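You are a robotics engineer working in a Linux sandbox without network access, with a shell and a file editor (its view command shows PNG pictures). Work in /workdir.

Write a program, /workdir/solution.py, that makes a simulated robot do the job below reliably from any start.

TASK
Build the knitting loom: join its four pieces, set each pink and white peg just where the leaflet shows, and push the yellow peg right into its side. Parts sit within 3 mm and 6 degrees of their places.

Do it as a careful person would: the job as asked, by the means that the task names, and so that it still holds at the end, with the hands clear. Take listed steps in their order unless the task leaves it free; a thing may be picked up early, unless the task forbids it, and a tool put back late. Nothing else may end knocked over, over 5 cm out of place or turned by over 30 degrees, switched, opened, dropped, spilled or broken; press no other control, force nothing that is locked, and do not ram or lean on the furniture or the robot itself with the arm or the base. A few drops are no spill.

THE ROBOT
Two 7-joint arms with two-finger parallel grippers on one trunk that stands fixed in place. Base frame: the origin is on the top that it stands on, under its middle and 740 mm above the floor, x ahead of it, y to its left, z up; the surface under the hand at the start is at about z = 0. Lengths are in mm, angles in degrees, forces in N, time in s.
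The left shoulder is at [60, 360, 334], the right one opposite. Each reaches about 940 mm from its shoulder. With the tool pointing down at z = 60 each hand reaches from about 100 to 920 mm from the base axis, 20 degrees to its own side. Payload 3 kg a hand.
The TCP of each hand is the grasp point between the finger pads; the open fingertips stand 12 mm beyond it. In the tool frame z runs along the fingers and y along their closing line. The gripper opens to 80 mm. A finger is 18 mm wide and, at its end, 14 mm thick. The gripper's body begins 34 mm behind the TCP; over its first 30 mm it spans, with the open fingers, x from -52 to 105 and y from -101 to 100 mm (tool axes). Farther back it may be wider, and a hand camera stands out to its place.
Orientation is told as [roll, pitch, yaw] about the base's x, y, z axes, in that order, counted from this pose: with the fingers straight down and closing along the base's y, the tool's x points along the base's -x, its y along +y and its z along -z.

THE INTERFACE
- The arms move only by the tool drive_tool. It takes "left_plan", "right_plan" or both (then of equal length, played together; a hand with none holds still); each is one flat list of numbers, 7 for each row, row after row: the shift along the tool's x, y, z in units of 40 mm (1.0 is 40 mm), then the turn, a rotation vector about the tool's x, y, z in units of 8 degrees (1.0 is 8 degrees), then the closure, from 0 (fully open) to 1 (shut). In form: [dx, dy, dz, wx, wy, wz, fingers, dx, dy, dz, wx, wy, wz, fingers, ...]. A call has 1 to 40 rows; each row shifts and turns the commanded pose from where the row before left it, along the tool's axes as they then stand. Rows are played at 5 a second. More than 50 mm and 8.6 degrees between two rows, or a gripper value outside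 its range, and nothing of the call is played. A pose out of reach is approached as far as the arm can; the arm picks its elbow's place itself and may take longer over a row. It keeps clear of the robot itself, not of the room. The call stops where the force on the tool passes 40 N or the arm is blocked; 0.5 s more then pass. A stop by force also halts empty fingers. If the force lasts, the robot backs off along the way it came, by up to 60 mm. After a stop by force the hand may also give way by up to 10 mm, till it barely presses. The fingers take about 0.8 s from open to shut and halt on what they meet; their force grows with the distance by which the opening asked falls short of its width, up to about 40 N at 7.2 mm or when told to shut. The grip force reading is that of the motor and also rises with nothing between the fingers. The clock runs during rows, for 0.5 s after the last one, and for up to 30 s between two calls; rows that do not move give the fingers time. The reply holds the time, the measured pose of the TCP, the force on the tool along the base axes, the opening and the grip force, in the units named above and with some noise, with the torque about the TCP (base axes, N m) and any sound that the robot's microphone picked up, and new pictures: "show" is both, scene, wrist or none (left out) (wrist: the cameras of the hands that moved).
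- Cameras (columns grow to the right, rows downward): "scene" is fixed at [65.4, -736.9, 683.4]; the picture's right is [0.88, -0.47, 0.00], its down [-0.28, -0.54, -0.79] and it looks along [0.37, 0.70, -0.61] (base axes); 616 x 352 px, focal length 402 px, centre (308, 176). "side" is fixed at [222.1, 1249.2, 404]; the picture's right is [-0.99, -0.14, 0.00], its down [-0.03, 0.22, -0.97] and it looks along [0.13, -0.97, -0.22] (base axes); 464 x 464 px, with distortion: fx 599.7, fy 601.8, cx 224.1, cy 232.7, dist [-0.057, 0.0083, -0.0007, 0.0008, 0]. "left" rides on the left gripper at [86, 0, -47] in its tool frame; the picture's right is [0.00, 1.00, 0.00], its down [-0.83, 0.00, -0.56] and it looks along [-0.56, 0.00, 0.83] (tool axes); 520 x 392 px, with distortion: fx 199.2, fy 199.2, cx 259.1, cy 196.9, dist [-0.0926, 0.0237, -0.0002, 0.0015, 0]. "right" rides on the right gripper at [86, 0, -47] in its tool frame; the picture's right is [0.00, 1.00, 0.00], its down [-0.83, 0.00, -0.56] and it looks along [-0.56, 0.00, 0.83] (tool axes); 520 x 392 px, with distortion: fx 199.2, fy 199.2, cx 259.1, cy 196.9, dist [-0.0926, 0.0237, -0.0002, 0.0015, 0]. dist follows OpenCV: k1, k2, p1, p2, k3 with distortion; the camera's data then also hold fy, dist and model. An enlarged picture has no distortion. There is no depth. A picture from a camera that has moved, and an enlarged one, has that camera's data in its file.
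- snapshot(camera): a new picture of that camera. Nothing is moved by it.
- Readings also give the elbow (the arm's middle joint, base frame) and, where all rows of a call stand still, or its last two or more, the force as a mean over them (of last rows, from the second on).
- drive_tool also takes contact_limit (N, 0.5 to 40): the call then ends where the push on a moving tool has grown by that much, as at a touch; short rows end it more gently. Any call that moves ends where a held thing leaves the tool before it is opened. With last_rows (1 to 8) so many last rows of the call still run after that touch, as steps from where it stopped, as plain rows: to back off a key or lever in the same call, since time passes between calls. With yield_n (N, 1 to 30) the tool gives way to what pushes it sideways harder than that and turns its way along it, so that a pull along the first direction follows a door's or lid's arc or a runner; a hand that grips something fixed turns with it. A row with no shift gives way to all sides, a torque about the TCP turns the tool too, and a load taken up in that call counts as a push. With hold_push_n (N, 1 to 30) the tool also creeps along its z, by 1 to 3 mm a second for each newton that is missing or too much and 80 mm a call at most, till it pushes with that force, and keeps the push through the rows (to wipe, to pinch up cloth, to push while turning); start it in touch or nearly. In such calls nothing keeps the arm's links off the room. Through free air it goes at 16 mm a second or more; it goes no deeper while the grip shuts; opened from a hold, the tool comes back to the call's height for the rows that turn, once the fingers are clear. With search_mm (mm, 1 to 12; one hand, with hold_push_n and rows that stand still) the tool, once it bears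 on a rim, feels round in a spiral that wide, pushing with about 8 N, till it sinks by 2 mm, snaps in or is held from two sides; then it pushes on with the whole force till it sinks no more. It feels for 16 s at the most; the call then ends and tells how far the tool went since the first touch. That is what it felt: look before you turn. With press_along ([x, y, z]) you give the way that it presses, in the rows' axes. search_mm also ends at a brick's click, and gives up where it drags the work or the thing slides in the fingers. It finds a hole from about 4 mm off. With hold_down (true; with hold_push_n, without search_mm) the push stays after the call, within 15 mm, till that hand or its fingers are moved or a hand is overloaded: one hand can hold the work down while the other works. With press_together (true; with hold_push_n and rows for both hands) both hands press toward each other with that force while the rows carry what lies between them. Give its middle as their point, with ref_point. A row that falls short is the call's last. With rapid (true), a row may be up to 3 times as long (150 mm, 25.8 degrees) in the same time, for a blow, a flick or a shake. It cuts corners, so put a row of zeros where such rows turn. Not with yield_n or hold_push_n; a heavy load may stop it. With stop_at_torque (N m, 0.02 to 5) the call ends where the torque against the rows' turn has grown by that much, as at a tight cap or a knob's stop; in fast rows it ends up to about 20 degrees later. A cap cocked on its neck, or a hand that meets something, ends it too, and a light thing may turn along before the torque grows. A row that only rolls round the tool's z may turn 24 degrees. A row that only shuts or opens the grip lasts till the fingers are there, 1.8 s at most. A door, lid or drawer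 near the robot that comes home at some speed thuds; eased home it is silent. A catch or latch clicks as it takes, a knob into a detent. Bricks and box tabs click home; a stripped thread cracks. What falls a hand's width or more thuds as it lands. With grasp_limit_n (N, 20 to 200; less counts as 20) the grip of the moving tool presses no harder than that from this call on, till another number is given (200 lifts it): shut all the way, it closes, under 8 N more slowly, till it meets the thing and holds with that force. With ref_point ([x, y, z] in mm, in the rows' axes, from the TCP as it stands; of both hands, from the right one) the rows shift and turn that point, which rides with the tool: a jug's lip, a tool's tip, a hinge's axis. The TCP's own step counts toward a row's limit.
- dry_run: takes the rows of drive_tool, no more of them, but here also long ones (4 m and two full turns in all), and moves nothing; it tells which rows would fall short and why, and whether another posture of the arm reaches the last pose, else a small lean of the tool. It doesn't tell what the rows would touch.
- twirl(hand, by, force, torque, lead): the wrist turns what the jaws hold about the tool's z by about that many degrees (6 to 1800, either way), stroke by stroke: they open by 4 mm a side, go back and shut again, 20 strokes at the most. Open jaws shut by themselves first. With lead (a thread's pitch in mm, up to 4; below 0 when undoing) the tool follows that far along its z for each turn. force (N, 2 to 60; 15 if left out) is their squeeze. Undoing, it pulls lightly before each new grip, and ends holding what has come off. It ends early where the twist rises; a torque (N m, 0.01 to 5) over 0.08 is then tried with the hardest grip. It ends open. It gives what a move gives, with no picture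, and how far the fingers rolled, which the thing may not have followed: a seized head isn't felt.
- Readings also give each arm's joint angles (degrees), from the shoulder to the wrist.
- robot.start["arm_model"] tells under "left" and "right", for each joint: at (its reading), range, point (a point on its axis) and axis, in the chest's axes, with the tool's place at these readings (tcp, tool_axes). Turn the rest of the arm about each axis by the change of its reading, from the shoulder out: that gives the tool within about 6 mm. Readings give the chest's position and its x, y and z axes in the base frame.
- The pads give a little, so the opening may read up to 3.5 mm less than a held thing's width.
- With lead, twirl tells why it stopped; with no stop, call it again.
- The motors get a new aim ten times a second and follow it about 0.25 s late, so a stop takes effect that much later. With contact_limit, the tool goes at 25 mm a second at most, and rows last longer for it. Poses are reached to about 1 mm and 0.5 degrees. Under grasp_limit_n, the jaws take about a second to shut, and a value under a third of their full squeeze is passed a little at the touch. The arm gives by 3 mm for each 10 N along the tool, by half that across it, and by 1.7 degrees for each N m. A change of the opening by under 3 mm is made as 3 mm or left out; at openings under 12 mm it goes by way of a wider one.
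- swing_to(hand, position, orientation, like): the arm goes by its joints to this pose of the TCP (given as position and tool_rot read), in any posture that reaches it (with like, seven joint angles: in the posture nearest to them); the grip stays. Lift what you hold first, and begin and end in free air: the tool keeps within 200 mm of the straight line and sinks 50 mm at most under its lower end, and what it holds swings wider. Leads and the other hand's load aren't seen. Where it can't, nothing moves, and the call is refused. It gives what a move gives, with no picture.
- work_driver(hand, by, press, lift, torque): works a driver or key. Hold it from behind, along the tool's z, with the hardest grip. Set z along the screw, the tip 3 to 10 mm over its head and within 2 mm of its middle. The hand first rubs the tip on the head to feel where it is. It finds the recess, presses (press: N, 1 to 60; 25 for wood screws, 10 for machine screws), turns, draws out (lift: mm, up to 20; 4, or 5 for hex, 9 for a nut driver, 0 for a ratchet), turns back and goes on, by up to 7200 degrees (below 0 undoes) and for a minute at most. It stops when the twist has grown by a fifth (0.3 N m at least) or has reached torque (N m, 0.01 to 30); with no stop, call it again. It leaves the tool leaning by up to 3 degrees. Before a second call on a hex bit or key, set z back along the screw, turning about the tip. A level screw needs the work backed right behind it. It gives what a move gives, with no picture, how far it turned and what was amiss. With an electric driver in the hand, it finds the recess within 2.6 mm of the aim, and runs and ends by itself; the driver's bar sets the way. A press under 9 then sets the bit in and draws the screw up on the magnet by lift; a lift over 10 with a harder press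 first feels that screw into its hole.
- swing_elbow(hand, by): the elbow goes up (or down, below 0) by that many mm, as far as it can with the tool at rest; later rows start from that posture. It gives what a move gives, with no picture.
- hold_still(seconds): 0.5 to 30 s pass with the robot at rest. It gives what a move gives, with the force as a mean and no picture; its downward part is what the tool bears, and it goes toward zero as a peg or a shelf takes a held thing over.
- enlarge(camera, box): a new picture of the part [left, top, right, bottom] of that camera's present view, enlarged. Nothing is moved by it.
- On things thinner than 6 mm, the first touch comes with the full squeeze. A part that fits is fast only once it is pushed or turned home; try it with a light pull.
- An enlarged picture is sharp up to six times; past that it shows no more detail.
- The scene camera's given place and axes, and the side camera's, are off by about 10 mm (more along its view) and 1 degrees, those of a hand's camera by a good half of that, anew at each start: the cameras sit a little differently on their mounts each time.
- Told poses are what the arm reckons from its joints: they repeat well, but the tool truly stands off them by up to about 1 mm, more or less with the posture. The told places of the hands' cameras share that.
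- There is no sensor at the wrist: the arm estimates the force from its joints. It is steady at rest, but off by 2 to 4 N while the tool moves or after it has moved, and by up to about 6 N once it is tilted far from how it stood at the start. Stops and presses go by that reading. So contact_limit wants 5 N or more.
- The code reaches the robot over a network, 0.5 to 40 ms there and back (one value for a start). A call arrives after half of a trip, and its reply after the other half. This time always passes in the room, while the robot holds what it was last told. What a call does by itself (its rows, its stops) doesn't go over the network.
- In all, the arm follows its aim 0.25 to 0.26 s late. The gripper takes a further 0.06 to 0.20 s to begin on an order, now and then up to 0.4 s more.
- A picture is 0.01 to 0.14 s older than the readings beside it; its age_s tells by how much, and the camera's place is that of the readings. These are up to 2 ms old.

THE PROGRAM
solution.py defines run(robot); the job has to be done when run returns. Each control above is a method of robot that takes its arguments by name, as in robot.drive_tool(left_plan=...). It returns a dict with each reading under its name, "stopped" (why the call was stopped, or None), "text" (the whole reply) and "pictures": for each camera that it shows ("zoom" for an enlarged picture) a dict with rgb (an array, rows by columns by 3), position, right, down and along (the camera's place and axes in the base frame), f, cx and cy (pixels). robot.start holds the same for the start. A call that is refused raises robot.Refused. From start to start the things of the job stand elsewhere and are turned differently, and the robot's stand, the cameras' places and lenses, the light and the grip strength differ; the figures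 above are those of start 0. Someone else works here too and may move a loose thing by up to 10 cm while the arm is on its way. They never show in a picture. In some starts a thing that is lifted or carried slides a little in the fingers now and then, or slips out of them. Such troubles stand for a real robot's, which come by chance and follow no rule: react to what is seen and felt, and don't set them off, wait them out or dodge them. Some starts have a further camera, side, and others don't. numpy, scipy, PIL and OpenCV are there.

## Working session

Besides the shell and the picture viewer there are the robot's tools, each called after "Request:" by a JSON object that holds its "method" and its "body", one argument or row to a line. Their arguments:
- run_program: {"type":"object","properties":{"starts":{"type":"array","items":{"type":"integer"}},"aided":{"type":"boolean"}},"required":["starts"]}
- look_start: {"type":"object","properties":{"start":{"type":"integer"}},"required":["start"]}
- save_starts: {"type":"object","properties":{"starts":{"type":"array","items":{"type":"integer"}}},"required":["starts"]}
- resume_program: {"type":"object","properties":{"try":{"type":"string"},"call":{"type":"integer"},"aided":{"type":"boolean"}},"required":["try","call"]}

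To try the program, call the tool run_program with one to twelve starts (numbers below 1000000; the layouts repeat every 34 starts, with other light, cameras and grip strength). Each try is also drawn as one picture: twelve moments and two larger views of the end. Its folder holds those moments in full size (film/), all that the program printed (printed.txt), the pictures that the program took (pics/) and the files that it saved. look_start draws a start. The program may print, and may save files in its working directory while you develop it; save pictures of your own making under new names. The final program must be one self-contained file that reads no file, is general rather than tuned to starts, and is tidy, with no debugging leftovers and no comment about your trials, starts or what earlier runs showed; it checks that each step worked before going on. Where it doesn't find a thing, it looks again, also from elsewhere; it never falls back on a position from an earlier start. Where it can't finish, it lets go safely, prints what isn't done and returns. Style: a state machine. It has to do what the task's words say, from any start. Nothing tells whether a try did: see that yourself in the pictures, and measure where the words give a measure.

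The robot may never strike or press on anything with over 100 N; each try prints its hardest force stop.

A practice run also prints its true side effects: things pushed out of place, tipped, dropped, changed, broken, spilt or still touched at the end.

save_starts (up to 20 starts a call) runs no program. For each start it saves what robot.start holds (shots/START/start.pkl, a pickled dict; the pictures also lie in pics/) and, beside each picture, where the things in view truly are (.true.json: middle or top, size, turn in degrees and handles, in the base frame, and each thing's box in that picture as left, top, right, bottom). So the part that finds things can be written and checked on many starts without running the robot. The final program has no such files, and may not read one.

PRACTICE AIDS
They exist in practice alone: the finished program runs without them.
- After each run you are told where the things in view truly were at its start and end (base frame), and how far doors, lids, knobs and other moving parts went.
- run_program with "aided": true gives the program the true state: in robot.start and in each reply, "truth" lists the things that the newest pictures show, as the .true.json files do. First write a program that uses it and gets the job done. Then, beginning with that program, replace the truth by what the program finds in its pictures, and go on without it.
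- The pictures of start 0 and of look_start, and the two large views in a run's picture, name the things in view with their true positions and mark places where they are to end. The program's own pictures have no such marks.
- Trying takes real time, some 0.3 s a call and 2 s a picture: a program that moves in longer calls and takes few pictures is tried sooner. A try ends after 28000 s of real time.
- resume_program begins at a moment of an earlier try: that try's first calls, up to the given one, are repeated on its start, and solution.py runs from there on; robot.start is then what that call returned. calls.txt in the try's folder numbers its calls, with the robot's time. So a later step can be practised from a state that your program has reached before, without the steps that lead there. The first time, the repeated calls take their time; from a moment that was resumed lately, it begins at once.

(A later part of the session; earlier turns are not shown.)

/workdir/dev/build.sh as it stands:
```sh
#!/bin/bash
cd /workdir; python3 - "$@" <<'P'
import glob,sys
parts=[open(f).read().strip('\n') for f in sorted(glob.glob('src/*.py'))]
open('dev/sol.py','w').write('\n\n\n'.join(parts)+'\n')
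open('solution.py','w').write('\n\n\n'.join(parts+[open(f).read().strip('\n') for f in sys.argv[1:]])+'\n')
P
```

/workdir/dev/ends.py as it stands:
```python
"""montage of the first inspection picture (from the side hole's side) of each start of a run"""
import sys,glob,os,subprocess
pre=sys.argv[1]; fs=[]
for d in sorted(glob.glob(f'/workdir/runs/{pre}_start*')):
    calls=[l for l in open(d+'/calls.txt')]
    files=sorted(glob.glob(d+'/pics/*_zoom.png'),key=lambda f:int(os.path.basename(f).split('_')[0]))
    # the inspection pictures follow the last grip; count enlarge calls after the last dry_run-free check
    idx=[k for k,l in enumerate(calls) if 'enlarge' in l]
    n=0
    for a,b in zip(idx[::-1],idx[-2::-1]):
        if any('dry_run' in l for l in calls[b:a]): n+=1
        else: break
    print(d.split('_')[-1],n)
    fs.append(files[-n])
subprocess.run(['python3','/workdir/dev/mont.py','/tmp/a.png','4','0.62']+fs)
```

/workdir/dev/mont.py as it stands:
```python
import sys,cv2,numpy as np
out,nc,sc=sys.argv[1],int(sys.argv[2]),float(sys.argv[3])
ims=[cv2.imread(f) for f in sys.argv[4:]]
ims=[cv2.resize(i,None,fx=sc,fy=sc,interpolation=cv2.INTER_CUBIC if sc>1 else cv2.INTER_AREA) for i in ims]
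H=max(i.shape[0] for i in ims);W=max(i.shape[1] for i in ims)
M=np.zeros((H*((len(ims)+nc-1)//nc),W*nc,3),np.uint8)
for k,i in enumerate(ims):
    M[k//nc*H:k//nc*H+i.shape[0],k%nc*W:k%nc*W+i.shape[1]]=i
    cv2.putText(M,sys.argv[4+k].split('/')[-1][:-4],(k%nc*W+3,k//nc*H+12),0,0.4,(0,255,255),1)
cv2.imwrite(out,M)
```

Request:
{"method": "run_program", "body": {
  "starts": [233,236,240,241,242,243,244,245]
}}

```text
start 233: the program ran to its end; ended at 879 s after 692 calls; force stops 0; side effects: none; picture: runs/075_start233/film.png
truly, at the start (base frame, mm): knitting loom bar middle [307.0, -403.0, 11.0], turned 4.0 degrees; knitting loom bar middle [219.0, -300.0, 11.0], turned 68.0 degrees; knitting loom bend middle [233.0, -142.0, 11.0], turned -137.0 degrees; knitting loom bend middle [379.0, -242.0, 11.0], turned -23.0 degrees; loom peg middle [203.0, -42.0, 26.0], turned -146.0 degrees; loom peg middle [280.0, -25.0, 36.0], turned -84.0 degrees; loom peg middle [319.0, 23.0, 36.0], turned -84.0 degrees; loom peg middle [324.0, -21.0, 36.0], turned -84.0 degrees; loom peg middle [363.0, 27.0, 36.0], turned -84.0 degrees; loom peg middle [367.0, -16.0, 36.0], turned -84.0 degrees; loom peg middle [407.0, 32.0, 36.0], turned -84.0 degrees; loom peg middle [162.0, -455.0, 26.0], turned 49.0 degrees; loom peg middle [211.0, -723.0, 6.0], turned -12.0 degrees; loom peg middle [446.0, -416.0, 26.0], turned -67.0 degrees; loom peg middle [266.0, -683.0, 36.0], turned -98.0 degrees; loom peg middle [379.0, -480.0, 26.0], turned -118.0 degrees
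truly, at the end (base frame, mm): knitting loom bar middle [448.0, 239.0, 11.0], turned 137.0 degrees; knitting loom bar middle [380.0, 166.0, 11.0], turned 138.0 degrees; knitting loom bend middle [348.0, 264.0, 11.0], turned 137.0 degrees; knitting loom bend middle [480.0, 142.0, 11.0], turned -43.0 degrees; loom peg middle [380.0, 166.0, 34.0], turned -93.0 degrees; loom peg middle [503.0, 147.0, 34.0], turned -11.0 degrees; loom peg middle [476.0, 213.0, 34.0], turned -45.0 degrees; loom peg middle [351.0, 287.0, 34.0], turned -75.0 degrees; loom peg middle [439.0, 117.0, 34.0], turned -102.0 degrees; loom peg middle [326.0, 221.0, 34.0], turned -34.0 degrees; loom peg middle [420.0, 265.0, 34.0], turned -82.0 degrees; loom peg middle [325.0, 259.0, 34.0], turned -66.0 degrees; loom peg middle [389.0, 288.0, 34.0], turned -115.0 degrees; loom peg middle [352.0, 192.0, 34.0], turned 0.0 degrees; loom peg middle [501.0, 185.0, 34.0], turned 49.0 degrees; loom peg middle [408.0, 141.0, 34.0], turned -27.0 degrees
call 62 FETCH: the right hand did not arrive: stopped in row 4 (right hand): the force on the tool changed by as much as was asked; the commanded pose now lies on the row's line, as far along as the tool got
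The loom is built.
tasks 23 setbacks 1 calls 692 clock 879.5 real 1230

start 236: the program ran to its end; ended at 811 s after 603 calls; force stops 0; side effects: none; picture: runs/075_start236/film.png
truly, at the start (base frame, mm): knitting loom bar middle [286.0, -61.0, 11.0], turned -120.0 degrees; knitting loom bar middle [429.0, -40.0, 11.0], turned -128.0 degrees; knitting loom bend middle [134.0, 101.0, 11.0], turned -77.0 degrees; knitting loom bend middle [317.0, -242.0, 11.0], turned -54.0 degrees; loom peg middle [279.0, 314.0, 26.0], turned 41.0 degrees; loom peg middle [308.0, 163.0, 36.0], turned -93.0 degrees; loom peg middle [354.0, 204.0, 36.0], turned -93.0 degrees; loom peg middle [352.0, 161.0, 36.0], turned -93.0 degrees; loom peg middle [398.0, 202.0, 36.0], turned -93.0 degrees; loom peg middle [385.0, 133.0, 26.0], turned -13.0 degrees; loom peg middle [403.0, 317.0, 26.0], turned -165.0 degrees; loom peg middle [215.0, -332.0, 26.0], turned 131.0 degrees; loom peg middle [281.0, -465.0, 26.0], turned 124.0 degrees; loom peg middle [313.0, -358.0, 36.0], turned -90.0 degrees; loom peg middle [313.0, -402.0, 36.0], turned -90.0 degrees; loom peg middle [357.0, -358.0, 36.0], turned -90.0 degrees
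truly, at the end (base frame, mm): knitting loom bar middle [390.0, 529.0, 11.0], turned -74.0 degrees; knitting loom bar middle [486.0, 556.0, 11.0], turned -74.0 degrees; knitting loom bend middle [463.0, 456.0, 11.0], turned -74.0 degrees; knitting loom bend middle [413.0, 629.0, 11.0], turned 106.0 degrees; loom peg middle [401.0, 492.0, 34.0], turned 47.0 degrees; loom peg middle [390.0, 636.0, 34.0], turned -12.0 degrees; loom peg middle [461.0, 629.0, 34.0], turned -32.0 degrees; loom peg middle [449.0, 438.0, 34.0], turned -63.0 degrees; loom peg middle [380.0, 565.0, 34.0], turned -47.0 degrees; loom peg middle [486.0, 556.0, 34.0], turned 60.0 degrees; loom peg middle [504.0, 481.0, 34.0], turned -141.0 degrees; loom peg middle [497.0, 520.0, 34.0], turned -132.0 degrees; loom peg middle [372.0, 603.0, 34.0], turned -39.0 degrees; loom peg middle [415.0, 457.0, 34.0], turned 17.0 degrees; loom peg middle [485.0, 448.0, 34.0], turned 43.0 degrees; loom peg middle [427.0, 647.0, 34.0], turned -8.0 degrees
The loom is built.
tasks 22 setbacks 0 calls 603 clock 810.5 real 1092

start 240: the program ran to its end; ended at 879 s after 672 calls; force stops 0; side effects: none; picture: runs/075_start240/film.png
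truly, at the start (base frame, mm): knitting loom bar middle [307.0, -190.0, 11.0], turned -15.0 degrees; knitting loom bar middle [334.0, -62.0, 11.0], turned 67.0 degrees; knitting loom bend middle [141.0, -31.0, 11.0], turned -78.0 degrees; knitting loom bend middle [102.0, -533.0, 11.0], turned -1.0 degrees; loom peg middle [185.0, 168.0, 26.0], turned 170.0 degrees; loom peg middle [269.0, 68.0, 36.0], turned -90.0 degrees; loom peg middle [313.0, 112.0, 36.0], turned -90.0 degrees; loom peg middle [313.0, 68.0, 36.0], turned -90.0 degrees; loom peg middle [357.0, 112.0, 36.0], turned -90.0 degrees; loom peg middle [357.0, 68.0, 36.0], turned -90.0 degrees; loom peg middle [401.0, 112.0, 36.0], turned -90.0 degrees; loom peg middle [274.0, -557.0, 36.0], turned -90.0 degrees; loom peg middle [274.0, -601.0, 36.0], turned -90.0 degrees; loom peg middle [318.0, -557.0, 36.0], turned -90.0 degrees; loom peg middle [318.0, -601.0, 36.0], turned -90.0 degrees; loom peg middle [362.0, -557.0, 36.0], turned -90.0 degrees
truly, at the end (base frame, mm): knitting loom bar middle [341.0, -134.0, 11.0], turned 117.0 degrees; knitting loom bar middle [252.0, -179.0, 11.0], turned 117.0 degrees; knitting loom bend middle [338.0, -236.0, 11.0], turned -63.0 degrees; knitting loom bend middle [256.0, -77.0, 11.0], turned 117.0 degrees; loom peg middle [221.0, -109.0, 34.0], turned -144.0 degrees; loom peg middle [291.0, -246.0, 34.0], turned -95.0 degrees; loom peg middle [361.0, -240.0, 34.0], turned -114.0 degrees; loom peg middle [267.0, -56.0, 34.0], turned -141.0 degrees; loom peg middle [358.0, -168.0, 34.0], turned -140.0 degrees; loom peg middle [252.0, -179.0, 34.0], turned -111.0 degrees; loom peg middle [324.0, -101.0, 34.0], turned -120.0 degrees; loom peg middle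 [270.0, -213.0, 34.0], turned 8.0 degrees; loom peg middle [327.0, -257.0, 34.0], turned -34.0 degrees; loom peg middle [235.0, -145.0, 34.0], turned -20.0 degrees; loom peg middle [373.0, -203.0, 34.0], turned 54.0 degrees; loom peg middle [303.0, -68.0, 34.0], turned 68.0 degrees
call 575 FETCH: the right hand did not arrive: stopped in row 2 (right hand): the force on the tool changed by as much as was asked; the commanded pose now lies on the row's line, as far along as the tool got
The loom is built.
tasks 22 setbacks 1 calls 672 clock 878.6 real 1295

start 241: the program ran to its end; ended at 1033 s after 799 calls; force stops 0; side effects: none; picture: runs/075_start241/film.png
truly, at the start (base frame, mm): knitting loom bar middle [209.0, -313.0, 11.0], turned -60.0 degrees; knitting loom bar middle [416.0, -192.0, 11.0], turned -96.0 degrees; knitting loom bend middle [98.0, -144.0, 11.0], turned 151.0 degrees; knitting loom bend middle [358.0, -365.0, 11.0], turned -141.0 degrees; loom peg middle [241.0, 140.0, 26.0], turned -58.0 degrees; loom peg middle [326.0, 38.0, 36.0], turned -113.0 degrees; loom peg middle [384.0, 61.0, 36.0], turned -113.0 degrees; loom peg middle [367.0, 21.0, 36.0], turned -113.0 degrees; loom peg middle [424.0, 45.0, 36.0], turned -113.0 degrees; loom peg middle [407.0, 4.0, 36.0], turned -113.0 degrees; loom peg middle [508.0, 25.0, 6.0], turned -81.0 degrees; loom peg middle [248.0, -459.0, 26.0], turned -122.0 degrees; loom peg middle [292.0, -627.0, 26.0], turned -137.0 degrees; loom peg middle [313.0, -508.0, 36.0], turned -90.0 degrees; loom peg middle [313.0, -552.0, 36.0], turned -90.0 degrees; loom peg middle [357.0, -508.0, 36.0], turned -90.0 degrees
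truly, at the end (base frame, mm): knitting loom bar middle [459.0, 247.0, 11.0], turned 151.0 degrees; knitting loom bar middle [410.0, 160.0, 11.0], turned -29.0 degrees; knitting loom bend middle [514.0, 161.0, 11.0], turned -29.0 degrees; knitting loom bend middle [356.0, 247.0, 11.0], turned 151.0 degrees; loom peg middle [426.0, 265.0, 34.0], turned -61.0 degrees; loom peg middle [480.0, 127.0, 34.0], turned -152.0 degrees; loom peg middle [345.0, 200.0, 34.0], turned -127.0 degrees; loom peg middle [492.0, 229.0, 34.0], turned -104.0 degrees; loom peg middle [535.0, 171.0, 34.0], turned -122.0 degrees; loom peg middle [410.0, 160.0, 34.0], turned -130.0 degrees; loom peg middle [353.0, 270.0, 34.0], turned -137.0 degrees; loom peg middle [335.0, 237.0, 34.0], turned -8.0 degrees; loom peg middle [377.0, 178.0, 34.0], turned -44.0 degrees; loom peg middle [390.0, 281.0, 34.0], turned -88.0 degrees; loom peg middle [524.0, 208.0, 34.0], turned 93.0 degrees; loom peg middle [459.0, 247.0, 34.0], turned 36.0 degrees
call 163 CARRY: the left hand did not arrive: stopped in row 4 (left hand): the held thing left the tool; the commanded pose is now the measured one
call 288 CARRY: the left hand did not arrive: stopped in row 4 (left hand): the held thing left the tool; the commanded pose is now the measured one
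The loom is built.
tasks 27 setbacks 2 calls 799 clock 1033.3 real 1403

start 242: the program ran to its end; ended at 733 s after 548 calls; force stops 0; side effects: none; picture: runs/075_start242/film.png
truly, at the start (base frame, mm): knitting loom bar middle [187.0, -614.0, 11.0], turned 130.0 degrees; knitting loom bar middle [365.0, -541.0, 11.0], turned -15.0 degrees; knitting loom bend middle [345.0, -335.0, 11.0], turned -142.0 degrees; knitting loom bend middle [354.0, -676.0, 11.0], turned 7.0 degrees; loom peg middle [114.0, -220.0, 26.0], turned 128.0 degrees; loom peg middle [288.0, -180.0, 36.0], turned -103.0 degrees; loom peg middle [341.0, -147.0, 36.0], turned -103.0 degrees; loom peg middle [330.0, -190.0, 36.0], turned -103.0 degrees; loom peg middle [383.0, -157.0, 36.0], turned -103.0 degrees; loom peg middle [373.0, -200.0, 36.0], turned -103.0 degrees; loom peg middle [426.0, -168.0, 36.0], turned -103.0 degrees; loom peg middle [283.0, -843.0, 36.0], turned -78.0 degrees; loom peg middle [159.0, -793.0, 26.0], turned -92.0 degrees; loom peg middle [326.0, -834.0, 36.0], turned -78.0 degrees; loom peg middle [336.0, -877.0, 36.0], turned -78.0 degrees; loom peg middle [369.0, -825.0, 36.0], turned -78.0 degrees
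truly, at the end (base frame, mm): knitting loom bar middle [377.0, 64.0, 11.0], turned -76.0 degrees; knitting loom bar middle [474.0, 87.0, 11.0], turned 104.0 degrees; knitting loom bend middle [447.0, -12.0, 11.0], turned -77.0 degrees; knitting loom bend middle [404.0, 163.0, 11.0], turned 104.0 degrees; loom peg middle [489.0, 12.0, 34.0], turned -170.0 degrees; loom peg middle [387.0, 27.0, 34.0], turned -121.0 degrees; loom peg middle [368.0, 101.0, 34.0], turned -78.0 degrees; loom peg middle [452.0, 161.0, 34.0], turned -65.0 degrees; loom peg middle [474.0, 87.0, 34.0], turned -69.0 degrees; loom peg middle [432.0, -29.0, 34.0], turned -64.0 degrees; loom peg middle [382.0, 171.0, 34.0], turned -50.0 degrees; loom peg middle [469.0, -21.0, 34.0], turned 12.0 degrees; loom peg middle [483.0, 51.0, 34.0], turned 29.0 degrees; loom peg middle [399.0, -9.0, 34.0], turned 60.0 degrees; loom peg middle [378.0, 64.0, 34.0], turned 27.0 degrees; loom peg middle [362.0, 139.0, 34.0], turned 28.0 degrees
The loom is built.
tasks 19 setbacks 0 calls 548 clock 733.2 real 1071

start 243: the program ran to its end; ended at 820 s after 643 calls; force stops 0; side effects: none; picture: runs/075_start243/film.png
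truly, at the start (base frame, mm): knitting loom bar middle [205.0, -181.0, 11.0], turned -138.0 degrees; knitting loom bar middle [374.0, -77.0, 11.0], turned 8.0 degrees; knitting loom bend middle [293.0, 59.0, 11.0], turned 96.0 degrees; knitting loom bend middle [359.0, -193.0, 11.0], turned 66.0 degrees; loom peg middle [281.0, 180.0, 36.0], turned -98.0 degrees; loom peg middle [331.0, 217.0, 36.0], turned -98.0 degrees; loom peg middle [325.0, 174.0, 36.0], turned -98.0 degrees; loom peg middle [374.0, 211.0, 36.0], turned -98.0 degrees; loom peg middle [368.0, 167.0, 36.0], turned -98.0 degrees; loom peg middle [418.0, 205.0, 36.0], turned -98.0 degrees; loom peg middle [216.0, -366.0, 26.0], turned -121.0 degrees; loom peg middle [281.0, -490.0, 26.0], turned 9.0 degrees; loom peg middle [331.0, -420.0, 36.0], turned -88.0 degrees; loom peg middle [332.0, -464.0, 36.0], turned -88.0 degrees; loom peg middle [375.0, -419.0, 36.0], turned -88.0 degrees; loom peg middle [376.0, -463.0, 36.0], turned -88.0 degrees
truly, at the end (base frame, mm): knitting loom bar middle [272.0, -57.0, 11.0], turned -74.0 degrees; knitting loom bar middle [369.0, -30.0, 11.0], turned 106.0 degrees; knitting loom bend middle [345.0, -130.0, 11.0], turned -75.0 degrees; knitting loom bend middle [296.0, 43.0, 11.0], turned 106.0 degrees; loom peg middle [385.0, -105.0, 34.0], turned -60.0 degrees; loom peg middle [283.0, -93.0, 34.0], turned -149.0 degrees; loom peg middle [369.0, -30.0, 34.0], turned -123.0 degrees; loom peg middle [344.0, 43.0, 34.0], turned -101.0 degrees; loom peg middle [330.0, -148.0, 34.0], turned -138.0 degrees; loom peg middle [262.0, -20.0, 34.0], turned -130.0 degrees; loom peg middle [274.0, 51.0, 34.0], turned -128.0 degrees; loom peg middle [297.0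, -129.0, 34.0], turned -25.0 degrees; loom peg middle [311.0, 61.0, 34.0], turned 72.0 degrees; loom peg middle [358.0, 6.0, 34.0], turned 5.0 degrees; loom peg middle [366.0, -138.0, 34.0], turned 10.0 degrees; loom peg middle [272.0, -57.0, 34.0], turned -11.0 degrees
The loom is built.
tasks 23 setbacks 0 calls 643 clock 820.1 real 1186

start 244: the program ran to its end; ended at 829 s after 613 calls; force stops 0; side effects: none; picture: runs/075_start244/film.png
truly, at the start (base frame, mm): knitting loom bar middle [214.0, -267.0, 11.0], turned -93.0 degrees; knitting loom bar middle [276.0, -90.0, 11.0], turned -149.0 degrees; knitting loom bend middle [230.0, 40.0, 11.0], turned 90.0 degrees; knitting loom bend middle [357.0, -255.0, 11.0], turned -173.0 degrees; loom peg middle [84.0, 179.0, 26.0], turned -130.0 degrees; loom peg middle [233.0, 203.0, 36.0], turned -89.0 degrees; loom peg middle [277.0, 247.0, 36.0], turned -89.0 degrees; loom peg middle [277.0, 203.0, 36.0], turned -89.0 degrees; loom peg middle [321.0, 248.0, 36.0], turned -89.0 degrees; loom peg middle [397.0, 87.0, 26.0], turned -141.0 degrees; loom peg middle [365.0, 249.0, 36.0], turned -89.0 degrees; loom peg middle [211.0, -453.0, 26.0], turned -7.0 degrees; loom peg middle [238.0, -585.0, 26.0], turned -81.0 degrees; loom peg middle [284.0, -335.0, 26.0], turned 57.0 degrees; loom peg middle [313.0, -452.0, 36.0], turned -90.0 degrees; loom peg middle [357.0, -408.0, 36.0], turned -90.0 degrees
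truly, at the end (base frame, mm): knitting loom bar middle [249.0, -55.0, 11.0], turned -76.0 degrees; knitting loom bar middle [346.0, -32.0, 11.0], turned -76.0 degrees; knitting loom bend middle [276.0, 44.0, 11.0], turned 104.0 degrees; knitting loom bend middle [318.0, -131.0, 11.0], turned -77.0 degrees; loom peg middle [258.0, -92.0, 34.0], turned -147.0 degrees; loom peg middle [240.0, -18.0, 34.0], turned -134.0 degrees; loom peg middle [303.0, -148.0, 34.0], turned 106.0 degrees; loom peg middle [324.0, 42.0, 34.0], turned -95.0 degrees; loom peg middle [360.0, -108.0, 34.0], turned -156.0 degrees; loom peg middle [254.0, 52.0, 34.0], turned -180.0 degrees; loom peg middle [346.0, -32.0, 34.0], turned -151.0 degrees; loom peg middle [291.0, 62.0, 34.0], turned -136.0 degrees; loom peg middle [249.0, -55.0, 34.0], turned 24.0 degrees; loom peg middle [234.0, 20.0, 34.0], turned -29.0 degrees; loom peg middle [270.0, -128.0, 34.0], turned 33.0 degrees; loom peg middle [340.0, -140.0, 34.0], turned -66.0 degrees
The loom is built.
tasks 22 setbacks 0 calls 613 clock 828.6 real 1265

start 245: the program ran to its end; ended at 919 s after 714 calls; force stops 0; side effects: none; picture: runs/075_start245/film.png
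truly, at the start (base frame, mm): knitting loom bar middle [261.0, -302.0, 11.0], turned 12.0 degrees; knitting loom bar middle [246.0, -138.0, 11.0], turned 7.0 degrees; knitting loom bend middle [397.0, 165.0, 11.0], turned -18.0 degrees; knitting loom bend middle [311.0, -413.0, 11.0], turned -90.0 degrees; loom peg middle [214.0, 142.0, 26.0], turned 100.0 degrees; loom peg middle [166.0, -1.0, 36.0], turned -73.0 degrees; loom peg middle [239.0, 182.0, 26.0], turned -129.0 degrees; loom peg middle [208.0, 12.0, 36.0], turned -73.0 degrees; loom peg middle [237.0, 67.0, 36.0], turned -73.0 degrees; loom peg middle [250.0, 25.0, 36.0], turned -73.0 degrees; loom peg middle [279.0, 80.0, 36.0], turned -73.0 degrees; loom peg middle [187.0, -381.0, 26.0], turned -175.0 degrees; loom peg middle [194.0, -552.0, 26.0], turned 42.0 degrees; loom peg middle [379.0, -510.0, 36.0], turned -93.0 degrees; loom peg middle [377.0, -554.0, 36.0], turned -93.0 degrees; loom peg middle [423.0, -512.0, 36.0], turned -93.0 degrees
truly, at the end (base frame, mm): knitting loom bar middle [430.0, 154.0, 11.0], turned -29.0 degrees; knitting loom bar middle [479.0, 241.0, 11.0], turned 151.0 degrees; knitting loom bend middle [532.0, 153.0, 11.0], turned -30.0 degrees; knitting loom bend middle [376.0, 241.0, 11.0], turned 151.0 degrees; loom peg middle [410.0, 275.0, 34.0], turned 89.0 degrees; loom peg middle [354.0, 231.0, 34.0], turned -3.0 degrees; loom peg middle [535.0, 130.0, 34.0], turned -156.0 degrees; loom peg middle [544.0, 200.0, 34.0], turned 1.0 degrees; loom peg middle [463.0, 136.0, 34.0], turned -48.0 degrees; loom peg middle [479.0, 241.0, 34.0], turned -47.0 degrees; loom peg middle [397.0, 173.0, 34.0], turned -47.0 degrees; loom peg middle [373.0, 264.0, 34.0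], turned -139.0 degrees; loom peg middle [498.0, 120.0, 34.0], turned 75.0 degrees; loom peg middle [430.0, 154.0, 34.0], turned -31.0 degrees; loom peg middle [512.0, 222.0, 34.0], turned 17.0 degrees; loom peg middle [554.0, 163.0, 34.0], turned -39.0 degrees
call 64 FETCH: the teal bend is not where it was
The loom is built.
tasks 25 setbacks 1 calls 714 clock 918.6 real 1265
```

```bash
cd /workdir && bash dev/build.sh && cmp solution.py /tmp/solution_074.py && echo plain-restored; grep -n "TROUBLE" -B14 -A3 runs/075_start240/log.txt | cut -c1-330 | tail -22; grep -h "gap error" runs/075_*/log.txt; python3 dev/ends.py 075 >/dev/null; ls runs/075_start240 | grep "d057"
```

```text
plain-restored
1034-      fit 567 G teal r 2 q 0.76 n 94 [-0.14  0.06 -0.02] [-0.09 -0.02  0.03]
1035-      fit 567 G teal r 0 q 0.76 n 94 [-0.13  0.05  0.01] [-0.09 -0.03  0.03]
1036-      fit 567 T white r 6 q 1.0 n 62 [-0.31 -0.21  1.03] [ 0.06 -0.22  0.  ]
1037-  seated white peg 5 misfit 1.03 [-0.28 -0.06  1.03]
1038-CHOOSE call 567 clock 732.5 real 1133
1039-  task yellow peg [ 536. -416.   15.] -> yellow peg [ 337. -115.   11.] right cost 6.59 pick [ -5. 452.  23. 153.  -2.  -8.] put [ 40. 398.  18. -14.  -0.  -0.]
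1040-FETCH call 568 clock 732.5 real 1134
1041-      fit 571 T yellow r 6 q 0.93 n 138 [-0.95 -0.01 -1.02] [-0.33 -0.47 -0.05]
1042-      fit 571 T yellow r 6 q 0.52 n 136 [-0.98 -0.03  0.59] [ 0.19  0.28 -0.13]
1043-      fit 571 T yellow r 6 q 0.93 n 138 [-0.95 -0.01 -1.02] [-0.33 -0.47 -0.05]
1044-      fit 574 T yellow r 3 q 0.69 n 120 [-0.13  0.24  0.28] [-0.15 -0.21 -0.06]
1045-    ! 575 drive_tool stopped in row 2 (right hand): the force on the tool changed by as much as was asked; the   [([509.5, -401.0, 30.1], [0.1, 0.4, 0.0])]
1046-    MOVE right from [ -5. 452.  32. 153.  -1.  -8.] [   1.6   22.8   -3.2  143.5   38.8   13.4 -187.1] way [[-5.0, 452.0, 22.0, 153.0, -1.0, -8.0]] at [ -5. 451.  30. 153.  -1.  -8.] [   1.    23.1   -2.7  143.4   39.1   13.1 -187.4] other -100
1047-    TEXT clock: 742.6 | left_position: [-5.1, 732.3, 391.1] | left_tool_rot: [0.0, 24.9, 99.8] | left_wrist_force: [0.0, -1.0, -0.4] | left_wrist_torque: [0.19, -0.22, -0.19] | left_gripper_width: 24.2 | left_grasp_force: 0.0 | left_joint angles: [-95.6, -15.6, -3.9, 124.2, -0.8, 96.2, 0.7] | left_elbow: [54.8, 354.0, 660.9
1048:  TROUBLE the right hand did not arrive: stopped in row 2 (right hand): the force on the tool changed by as much as was asked; the commanded pose now lies on the row's line, as far along as the tool got
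1049-RECOVER call 575 clock 742.6 real 1140
1050-SURVEY call 578 clock 745.6 real 1141
1051-  found {'wood_f': 3, 'purple_f': 1, 'teal_f': 3, 'pink': 7, 'white': 7, 'yellow': 1} lying 0 seated 18 MB 440
  gap error 0.14 [-0.4508047645562101, -0.9937247450736777]
  gap error -0.81 [-178.9924997870961, 179.84069265128988]
  gap error -0.47 [0.8335694934939397, -0.3791537305466477]
  gap error 1.3 [0.09333029045876629, 0.3377981563658068]
  gap error 0.44 [0.0495141846266165, -0.2903331417730044]
  gap error -1.07 [-179.41054858538755, -179.96661791179724]
  gap error 1.28 [179.74815273649324, 179.9267511760175]
  gap error -0.27 [-178.9954388551692, -179.56469193446253]
d0571_fetch.jpg
d0574_fetch.jpg
```

View /tmp/a.png

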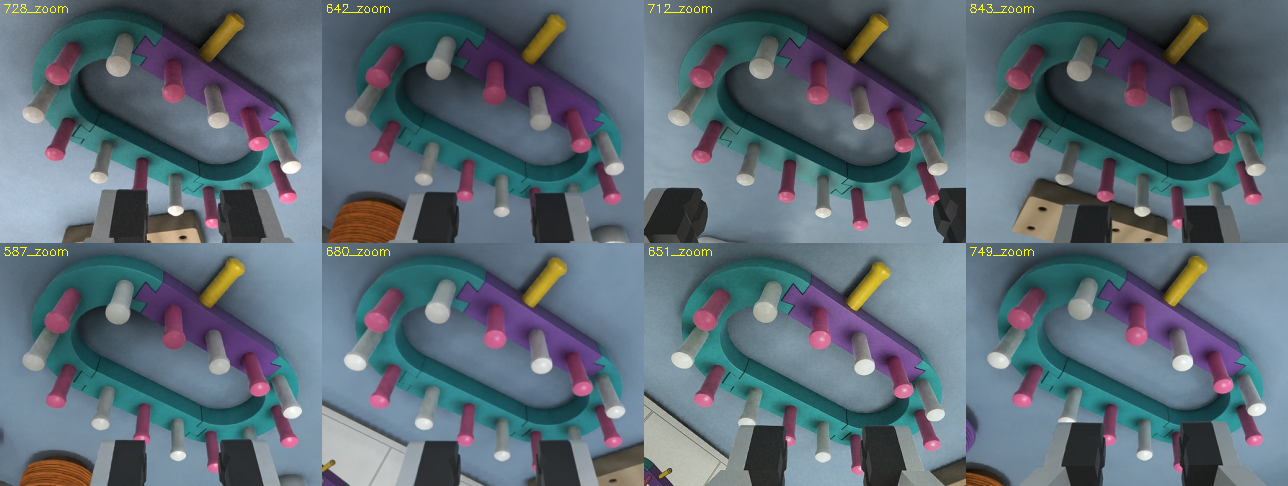

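```bash
cd /workdir && python3 - <<'E'
import ast,re,collections
src=open('solution.py').read(); t=ast.parse(src)
words=collections.Counter(re.findall(r'[A-Za-z_]\w*',src))
names=set()
for n in ast.walk(t):
    if isinstance(n,(ast.FunctionDef,ast.ClassDef)): names.add(n.name)
    if isinstance(n,ast.Name) and isinstance(n.ctx,ast.Store): names.add(n.id)
    if isinstance(n,ast.Attribute) and isinstance(n.ctx,ast.Store): names.add(n.attr)
    if isinstance(n,ast.alias): names.add(n.asname or n.name)
print('once only:',sorted(n for n in names if words[n]<2))
print('io:',re.findall(r'open\(|pickle|imread|imwrite|truth|json|os\.',src))
print([l.strip() for l in src.split('\n') if 'print(' in l])
E
grep -n "#" solution.py | grep -v -- "-----" | cut -c1-170; grep -n -i "trial\|earlier run\|debug\|todo\|start [0-9]" solution.py; wc solution.py
```

```text
once only: ['aim', 'check', 'choose', 'fetch', 'find_side_hole', 'inspect', 'park', 'plan_site', 'recover', 'release', 'slide', 'survey']
io: []
['def footprint(self):', 'print(f"{state.name}: {trouble}")', 'print("Not done: " + ", ".join(missing) if missing else "The loom is built.")']
421:# Each colour is a product of tests on a pixel's tints (see View.tints), counted from the table's.
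1419:# The loom's frame is in its middle, on the table, with the purple bar at -y and its side hole facing -y.
1420:# As on the leaflet, the pegs alternate all the way round, with a white one in the middle of the purple bar.
2004:# What may have become of a held thing: how far it has sunk, the slack and the reach of its fit, and how unlikely it is.
  2620  15347 128379 solution.py
```

Request:
{"method": "run_program", "body": {
  "starts": [246,247,248,249,250,251,252,253]
}}

```text
start 246: the program ran to its end; ended at 815 s after 632 calls; force stops 0; side effects: none; picture: runs/076_start246/film.png
truly, at the start (base frame, mm): knitting loom bar middle [203.0, -288.0, 11.0], turned 81.0 degrees; knitting loom bar middle [360.0, -407.0, 11.0], turned -121.0 degrees; knitting loom bend middle [499.0, -89.0, 11.0], turned -28.0 degrees; knitting loom bend middle [123.0, -582.0, 11.0], turned 162.0 degrees; loom peg middle [172.0, -22.0, 26.0], turned 85.0 degrees; loom peg middle [159.0, -91.0, 36.0], turned -112.0 degrees; loom peg middle [217.0, -66.0, 36.0], turned -112.0 degrees; loom peg middle [200.0, -107.0, 36.0], turned -112.0 degrees; loom peg middle [257.0, -82.0, 36.0], turned -112.0 degrees; loom peg middle [330.0, -231.0, 26.0], turned 174.0 degrees; loom peg middle [298.0, -99.0, 36.0], turned -112.0 degrees; loom peg middle [258.0, -729.0, 36.0], turned -95.0 degrees; loom peg middle [161.0, -686.0, 26.0], turned 131.0 degrees; loom peg middle [342.0, -635.0, 26.0], turned -119.0 degrees; loom peg middle [298.0, -777.0, 36.0], turned -95.0 degrees; loom peg middle [346.0, -737.0, 36.0], turned -95.0 degrees
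truly, at the end (base frame, mm): knitting loom bar middle [362.0, 74.0, 11.0], turned -14.0 degrees; knitting loom bar middle [388.0, 171.0, 11.0], turned -14.0 degrees; knitting loom bend middle [288.0, 145.0, 11.0], turned 166.0 degrees; knitting loom bend middle [462.0, 100.0, 11.0], turned -15.0 degrees; loom peg middle [312.0, 186.0, 34.0], turned -109.0 degrees; loom peg middle [399.0, 65.0, 34.0], turned -114.0 degrees; loom peg middle [470.0, 78.0, 34.0], turned -76.0 degrees; loom peg middle [270.0, 130.0, 34.0], turned -88.0 degrees; loom peg middle [460.0, 148.0, 34.0], turned -104.0 degrees; loom peg middle [388.0, 171.0, 34.0], turned -150.0 degrees; loom peg middle [326.0, 84.0, 34.0], turned -118.0 degrees; loom peg middle [424.0, 161.0, 34.0], turned 62.0 degrees; loom peg middle [480.0, 115.0, 34.0], turned -77.0 degrees; loom peg middle [290.0, 97.0, 34.0], turned 22.0 degrees; loom peg middle [362.0, 74.0, 34.0], turned 56.0 degrees; loom peg middle [351.0, 180.0, 34.0], turned 88.0 degrees
FETCH: the right hand did not arrive: stopped in row 4 (right hand): the force on the tool changed by as much as was asked; the commanded pose now lies on the row's line, as far along as the tool got
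The loom is built.

start 247: the program ran to its end; ended at 797 s after 596 calls; force stops 0; side effects: none; picture: runs/076_start247/film.png
truly, at the start (base frame, mm): knitting loom bar middle [213.0, -254.0, 11.0], turned 132.0 degrees; knitting loom bar middle [219.0, -402.0, 11.0], turned -57.0 degrees; knitting loom bend middle [361.0, -271.0, 11.0], turned -101.0 degrees; knitting loom bend middle [415.0, -514.0, 11.0], turned -90.0 degrees; loom peg middle [66.0, -184.0, 26.0], turned 152.0 degrees; loom peg middle [281.0, -78.0, 36.0], turned -113.0 degrees; loom peg middle [338.0, -55.0, 36.0], turned -113.0 degrees; loom peg middle [321.0, -95.0, 36.0], turned -113.0 degrees; loom peg middle [379.0, -72.0, 36.0], turned -113.0 degrees; loom peg middle [361.0, -113.0, 36.0], turned -113.0 degrees; loom peg middle [419.0, -90.0, 36.0], turned -113.0 degrees; loom peg middle [246.0, -723.0, 36.0], turned -92.0 degrees; loom peg middle [107.0, -685.0, 26.0], turned 58.0 degrees; loom peg middle [237.0, -640.0, 26.0], turned -63.0 degrees; loom peg middle [288.0, -769.0, 36.0], turned -92.0 degrees; loom peg middle [334.0, -726.0, 36.0], turned -92.0 degrees
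truly, at the end (base frame, mm): knitting loom bar middle [383.0, 166.0, 11.0], turned -88.0 degrees; knitting loom bar middle [483.0, 169.0, 11.0], turned 92.0 degrees; knitting loom bend middle [429.0, 258.0, 11.0], turned 92.0 degrees; knitting loom bend middle [436.0, 78.0, 11.0], turned -89.0 degrees; loom peg middle [483.0, 169.0, 34.0], turned -168.0 degrees; loom peg middle [382.0, 204.0, 34.0], turned -127.0 degrees; loom peg middle [410.0, 270.0, 34.0], turned -135.0 degrees; loom peg middle [476.0, 246.0, 34.0], turned -145.0 degrees; loom peg middle [384.0, 129.0, 34.0], turned -109.0 degrees; loom peg middle [417.0, 64.0, 34.0], turned -102.0 degrees; loom peg middle [482.0, 92.0, 34.0], turned -144.0 degrees; loom peg middle [384.0, 243.0, 34.0], turned 2.0 degrees; loom peg middle [481.0, 207.0, 34.0], turned 165.0 degrees; loom peg middle [389.0, 90.0, 34.0], turned 58.0 degrees; loom peg middle [383.0, 167.0, 34.0], turned -1.0 degrees; loom peg middle [448.0, 272.0, 34.0], turned 92.0 degrees
The loom is built.

start 248: the program ran to its end; ended at 922 s after 728 calls; force stops 0; side effects: none; picture: runs/076_start248/film.png
truly, at the start (base frame, mm): knitting loom bar middle [215.0, -573.0, 11.0], turned 92.0 degrees; knitting loom bar middle [244.0, -369.0, 11.0], turned -102.0 degrees; knitting loom bend middle [378.0, -583.0, 11.0], turned -50.0 degrees; knitting loom bend middle [101.0, -570.0, 11.0], turned 109.0 degrees; loom peg middle [150.0, -200.0, 26.0], turned 159.0 degrees; loom peg middle [243.0, -216.0, 36.0], turned -90.0 degrees; loom peg middle [288.0, -172.0, 36.0], turned -90.0 degrees; loom peg middle [287.0, -216.0, 36.0], turned -90.0 degrees; loom peg middle [332.0, -173.0, 36.0], turned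 -90.0 degrees; loom peg middle [420.0, -253.0, 26.0], turned -86.0 degrees; loom peg middle [438.0, -160.0, 26.0], turned -13.0 degrees; loom peg middle [180.0, -690.0, 26.0], turned 166.0 degrees; loom peg middle [120.0, -871.0, 26.0], turned 172.0 degrees; loom peg middle [313.0, -808.0, 36.0], turned -90.0 degrees; loom peg middle [254.0, -744.0, 26.0], turned 11.0 degrees; loom peg middle [492.0, -651.0, 26.0], turned 0.0 degrees
truly, at the end (base frame, mm): knitting loom bar middle [368.0, 22.0, 11.0], turned -29.0 degrees; knitting loom bar middle [417.0, 108.0, 11.0], turned -29.0 degrees; knitting loom bend middle [314.0, 109.0, 11.0], turned 151.0 degrees; knitting loom bend middle [470.0, 21.0, 11.0], turned -30.0 degrees; loom peg middle [417.0, 108.0, 34.0], turned -159.0 degrees; loom peg middle [335.0, 40.0, 34.0], turned -68.0 degrees; loom peg middle [292.0, 98.0, 34.0], turned -74.0 degrees; loom peg middle [473.0, -3.0, 34.0], turned -30.0 degrees; loom peg middle [401.0, 3.0, 34.0], turned -59.0 degrees; loom peg middle [348.0, 143.0, 34.0], turned 3.0 degrees; loom peg middle [482.0, 67.0, 34.0], turned 2.0 degrees; loom peg middle [303.0, 62.0, 34.0], turned -46.0 degrees; loom peg middle [368.0, 22.0, 34.0], turned -36.0 degrees; loom peg middle [436.0, -13.0, 34.0], turned -45.0 degrees; loom peg middle [450.0, 90.0, 34.0], turned 144.0 degrees; loom peg middle [492.0, 30.0, 34.0], turned 100.0 degrees
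FETCH: the teal bend is not where it was
FETCH: the left hand did not arrive: out of reach
The loom is built.

start 249: the program ran to its end; ended at 749 s after 591 calls; force stops 0; side effects: none; picture: runs/076_start249/film.png
truly, at the start (base frame, mm): knitting loom bar middle [345.0, -493.0, 11.0], turned 168.0 degrees; knitting loom bar middle [424.0, -210.0, 11.0], turned 49.0 degrees; knitting loom bend middle [197.0, -258.0, 11.0], turned 151.0 degrees; knitting loom bend middle [353.0, -358.0, 11.0], turned 176.0 degrees; loom peg middle [267.0, -86.0, 26.0], turned -19.0 degrees; loom peg middle [326.0, -40.0, 36.0], turned -117.0 degrees; loom peg middle [385.0, -21.0, 36.0], turned -117.0 degrees; loom peg middle [366.0, -60.0, 36.0], turned -117.0 degrees; loom peg middle [425.0, -41.0, 36.0], turned -117.0 degrees; loom peg middle [383.0, -125.0, 6.0], turned 155.0 degrees; loom peg middle [464.0, -60.0, 36.0], turned -117.0 degrees; loom peg middle [126.0, -509.0, 26.0], turned -82.0 degrees; loom peg middle [132.0, -668.0, 26.0], turned 108.0 degrees; loom peg middle [313.0, -608.0, 36.0], turned -90.0 degrees; loom peg middle [361.0, -732.0, 26.0], turned -175.0 degrees; loom peg middle [357.0, -608.0, 36.0], turned -90.0 degrees
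truly, at the end (base frame, mm): knitting loom bar middle [379.0, 171.0, 11.0], turned -60.0 degrees; knitting loom bar middle [465.0, 222.0, 11.0], turned 120.0 degrees; knitting loom bend middle [377.0, 274.0, 11.0], turned 121.0 degrees; knitting loom bend middle [468.0, 119.0, 11.0], turned -60.0 degrees; loom peg middle [360.0, 204.0, 34.0], turned 27.0 degrees; loom peg middle [501.0, 154.0, 34.0], turned -104.0 degrees; loom peg middle [423.0, 286.0, 34.0], turned -86.0 degrees; loom peg middle [466.0, 222.0, 34.0], turned -91.0 degrees; loom peg middle [458.0, 98.0, 34.0], turned -106.0 degrees; loom peg middle [353.0, 276.0, 34.0], turned -101.0 degrees; loom peg middle [398.0, 139.0, 34.0], turned -106.0 degrees; loom peg middle [386.0, 296.0, 34.0], turned -52.0 degrees; loom peg middle [491.0, 117.0, 34.0], turned -134.0 degrees; loom peg middle [344.0, 239.0, 34.0], turned 22.0 degrees; loom peg middle [446.0, 254.0, 34.0], turned -54.0 degrees; loom peg middle [421.0, 107.0, 34.0], turned 43.0 degrees
The loom is built.

start 250: the program ran to its end; ended at 1144 s after 908 calls; force stops 0; side effects: none; picture: runs/076_start250/film.png
truly, at the start (base frame, mm): knitting loom bar middle [305.0, -325.0, 11.0], turned 8.0 degrees; knitting loom bar middle [287.0, -504.0, 11.0], turned 53.0 degrees; knitting loom bend middle [363.0, -241.0, 11.0], turned -97.0 degrees; knitting loom bend middle [111.0, -560.0, 11.0], turned 138.0 degrees; loom peg middle [221.0, -28.0, 26.0], turned -27.0 degrees; loom peg middle [156.0, -220.0, 26.0], turned 90.0 degrees; loom peg middle [243.0, 9.0, 26.0], turned -133.0 degrees; loom peg middle [313.0, -132.0, 36.0], turned -90.0 degrees; loom peg middle [316.0, -18.0, 26.0], turned -10.0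 degrees; loom peg middle [369.0, -173.0, 26.0], turned 163.0 degrees; loom peg middle [401.0, -88.0, 36.0], turned -90.0 degrees; loom peg middle [280.0, -614.0, 26.0], turned 91.0 degrees; loom peg middle [149.0, -699.0, 26.0], turned -131.0 degrees; loom peg middle [313.0, -708.0, 36.0], turned -90.0 degrees; loom peg middle [271.0, -837.0, 26.0], turned 103.0 degrees; loom peg middle [357.0, -708.0, 36.0], turned -90.0 degrees
truly, at the end (base frame, mm): knitting loom bar middle [377.0, 168.0, 11.0], turned -73.0 degrees; knitting loom bar middle [473.0, 197.0, 11.0], turned 107.0 degrees; knitting loom bend middle [451.0, 96.0, 11.0], turned -73.0 degrees; knitting loom bend middle [398.0, 268.0, 11.0], turned 107.0 degrees; loom peg middle [366.0, 204.0, 34.0], turned -32.0 degrees; loom peg middle [473.0, 197.0, 34.0], turned 134.0 degrees; loom peg middle [446.0, 269.0, 34.0], turned -132.0 degrees; loom peg middle [437.0, 78.0, 34.0], turned -87.0 degrees; loom peg middle [492.0, 122.0, 34.0], turned -22.0 degrees; loom peg middle [376.0, 275.0, 34.0], turned 163.0 degrees; loom peg middle [389.0, 132.0, 34.0], turned -73.0 degrees; loom peg middle [377.0, 168.0, 34.0], turned -166.0 degrees; loom peg middle [462.0, 233.0, 34.0], turned -3.0 degrees; loom peg middle [358.0, 242.0, 34.0], turned 13.0 degrees; loom peg middle [473.0, 89.0, 34.0], turned -167.0 degrees; loom peg middle [413.0, 287.0, 34.0], turned 118.0 degrees
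FETCH: the teal bar is not where it was
CARRY: the right hand did not arrive: stopped in row 4 (right hand): the held thing left the tool; the commanded pose is now the measured one
FETCH: the right hand did not arrive: stopped in row 2 (right hand): the force on the tool changed by as much as was asked; the commanded pose now lies on the row's line, as far along as the tool got
FETCH: the right hand did not arrive: stopped in row 2 (right hand): the force on the tool changed by as much as was asked; the commanded pose now lies on the row's line, as far along as the tool got
FETCH: the right hand did not arrive: stopped in row 2 (right hand): the force on the tool changed by as much as was asked; the commanded pose now lies on the row's line, as far along as the tool got
The loom is built.

start 251: the program ran to its end; ended at 745 s after 604 calls; force stops 1, the hardest at 40 N; side effects: none; picture: runs/076_start251/film.png
truly, at the start (base frame, mm): knitting loom bar middle [244.0, 139.0, 11.0], turned -111.0 degrees; knitting loom bar middle [165.0, -36.0, 11.0], turned 46.0 degrees; knitting loom bend middle [421.0, 51.0, 11.0], turned -14.0 degrees; knitting loom bend middle [368.0, 239.0, 11.0], turned 173.0 degrees; loom peg middle [263.0, 342.0, 26.0], turned 26.0 degrees; loom peg middle [287.0, 390.0, 36.0], turned -85.0 degrees; loom peg middle [327.0, 438.0, 36.0], turned -85.0 degrees; loom peg middle [331.0, 394.0, 36.0], turned -85.0 degrees; loom peg middle [371.0, 442.0, 36.0], turned -85.0 degrees; loom peg middle [375.0, 398.0, 36.0], turned -85.0 degrees; loom peg middle [415.0, 446.0, 36.0], turned -85.0 degrees; loom peg middle [144.0, -147.0, 26.0], turned 134.0 degrees; loom peg middle [77.0, -184.0, 26.0], turned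 -149.0 degrees; loom peg middle [226.0, -152.0, 26.0], turned -159.0 degrees; loom peg middle [304.0, -314.0, 26.0], turned -101.0 degrees; loom peg middle [357.0, -208.0, 36.0], turned -90.0 degrees
truly, at the end (base frame, mm): knitting loom bar middle [328.0, 152.0, 11.0], turned -92.0 degrees; knitting loom bar middle [428.0, 148.0, 11.0], turned 88.0 degrees; knitting loom bend middle [374.0, 60.0, 11.0], turned -93.0 degrees; knitting loom bend middle [381.0, 240.0, 11.0], turned 88.0 degrees; loom peg middle [327.0, 115.0, 34.0], turned -36.0 degrees; loom peg middle [427.0, 225.0, 34.0], turned -136.0 degrees; loom peg middle [330.0, 190.0, 34.0], turned 173.0 degrees; loom peg middle [362.0, 254.0, 34.0], turned -136.0 degrees; loom peg middle [355.0, 48.0, 34.0], turned -127.0 degrees; loom peg middle [421.0, 72.0, 34.0], turned -123.0 degrees; loom peg middle [428.0, 148.0, 34.0], turned -126.0 degrees; loom peg middle [329.0, 76.0, 34.0], turned -174.0 degrees; loom peg middle [335.0, 228.0, 34.0], turned -167.0 degrees; loom peg middle [429.0, 186.0, 34.0], turned -105.0 degrees; loom peg middle [426.0, 110.0, 34.0], turned -68.0 degrees; loom peg middle [393.0, 46.0, 34.0], turned -171.0 degrees
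The loom is built.

start 252: the program ran to its end; ended at 864 s after 657 calls; force stops 0; side effects: none; picture: runs/076_start252/film.png
truly, at the start (base frame, mm): knitting loom bar middle [117.0, -179.0, 11.0], turned 71.0 degrees; knitting loom bar middle [239.0, -461.0, 11.0], turned -114.0 degrees; knitting loom bend middle [330.0, -187.0, 11.0], turned -98.0 degrees; knitting loom bend middle [437.0, -360.0, 11.0], turned -43.0 degrees; loom peg middle [182.0, -6.0, 26.0], turned 63.0 degrees; loom peg middle [308.0, -12.0, 36.0], turned -80.0 degrees; loom peg middle [343.0, 38.0, 36.0], turned -80.0 degrees; loom peg middle [351.0, -5.0, 36.0], turned -80.0 degrees; loom peg middle [387.0, 46.0, 36.0], turned -80.0 degrees; loom peg middle [453.0, -112.0, 26.0], turned 44.0 degrees; loom peg middle [430.0, 54.0, 36.0], turned -80.0 degrees; loom peg middle [186.0, -608.0, 6.0], turned 86.0 degrees; loom peg middle [107.0, -677.0, 26.0], turned 150.0 degrees; loom peg middle [283.0, -546.0, 6.0], turned 175.0 degrees; loom peg middle [278.0, -634.0, 36.0], turned -91.0 degrees; loom peg middle [338.0, -451.0, 26.0], turned -77.0 degrees
truly, at the end (base frame, mm): knitting loom bar middle [379.0, 177.0, 11.0], turned 47.0 degrees; knitting loom bar middle [307.0, 247.0, 11.0], turned 46.0 degrees; knitting loom bend middle [281.0, 147.0, 11.0], turned -134.0 degrees; knitting loom bend middle [405.0, 277.0, 11.0], turned 46.0 degrees; loom peg middle [428.0, 273.0, 34.0], turned 157.0 degrees; loom peg middle [307.0, 247.0, 34.0], turned -70.0 degrees; loom peg middle [286.0, 124.0, 34.0], turned -116.0 degrees; loom peg middle [363.0, 299.0, 34.0], turned -44.0 degrees; loom peg middle [257.0, 188.0, 34.0], turned -47.0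 degrees; loom peg middle [353.0, 150.0, 34.0], turned 85.0 degrees; loom peg middle [405.0, 205.0, 34.0], turned -105.0 degrees; loom peg middle [333.0, 274.0, 34.0], turned -114.0 degrees; loom peg middle [429.0, 235.0, 34.0], turned -73.0 degrees; loom peg middle [401.0, 300.0, 34.0], turned -138.0 degrees; loom peg middle [281.0, 219.0, 34.0], turned 16.0 degrees; loom peg middle [324.0, 125.0, 34.0], turned -46.0 degrees
The loom is built.

start 253: the program ran to its end; ended at 795 s after 609 calls; force stops 0; side effects: none; picture: runs/076_start253/film.png
truly, at the start (base frame, mm): knitting loom bar middle [200.0, -12.0, 11.0], turned -5.0 degrees; knitting loom bar middle [361.0, 25.0, 11.0], turned -9.0 degrees; knitting loom bend middle [269.0, 124.0, 11.0], turned -99.0 degrees; knitting loom bend middle [272.0, -136.0, 11.0], turned 152.0 degrees; loom peg middle [205.0, 272.0, 26.0], turned 60.0 degrees; loom peg middle [290.0, 295.0, 36.0], turned -108.0 degrees; loom peg middle [346.0, 323.0, 36.0], turned -108.0 degrees; loom peg middle [332.0, 281.0, 36.0], turned -108.0 degrees; loom peg middle [388.0, 310.0, 36.0], turned -108.0 degrees; loom peg middle [374.0, 268.0, 36.0], turned -108.0 degrees; loom peg middle [429.0, 297.0, 36.0], turned -108.0 degrees; loom peg middle [170.0, -182.0, 26.0], turned 157.0 degrees; loom peg middle [206.0, -254.0, 26.0], turned -172.0 degrees; loom peg middle [313.0, -308.0, 36.0], turned -90.0 degrees; loom peg middle [313.0, -352.0, 36.0], turned -90.0 degrees; loom peg middle [318.0, -261.0, 26.0], turned 20.0 degrees
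truly, at the end (base frame, mm): knitting loom bar middle [380.0, 561.0, 11.0], turned -91.0 degrees; knitting loom bar middle [479.0, 558.0, 11.0], turned 89.0 degrees; knitting loom bend middle [431.0, 649.0, 11.0], turned 89.0 degrees; knitting loom bend middle [427.0, 469.0, 11.0], turned -92.0 degrees; loom peg middle [477.0, 635.0, 34.0], turned 137.0 degrees; loom peg middle [379.0, 523.0, 34.0], turned -84.0 degrees; loom peg middle [479.0, 558.0, 34.0], turned -125.0 degrees; loom peg middle [381.0, 599.0, 34.0], turned -60.0 degrees; loom peg middle [474.0, 481.0, 34.0], turned -59.0 degrees; loom peg middle [412.0, 663.0, 34.0], turned -45.0 degrees; loom peg middle [408.0, 456.0, 34.0], turned -92.0 degrees; loom peg middle [385.0, 637.0, 34.0], turned -57.0 degrees; loom peg middle [446.0, 455.0, 34.0], turned -156.0 degrees; loom peg middle [380.0, 561.0, 34.0], turned 55.0 degrees; loom peg middle [451.0, 662.0, 34.0], turned 14.0 degrees; loom peg middle [382.0, 484.0, 34.0], turned 77.0 degrees
CARRY: the left hand did not arrive: stopped in row 4 (left hand): the held thing left the tool; the commanded pose is now the measured one
The loom is built.
```

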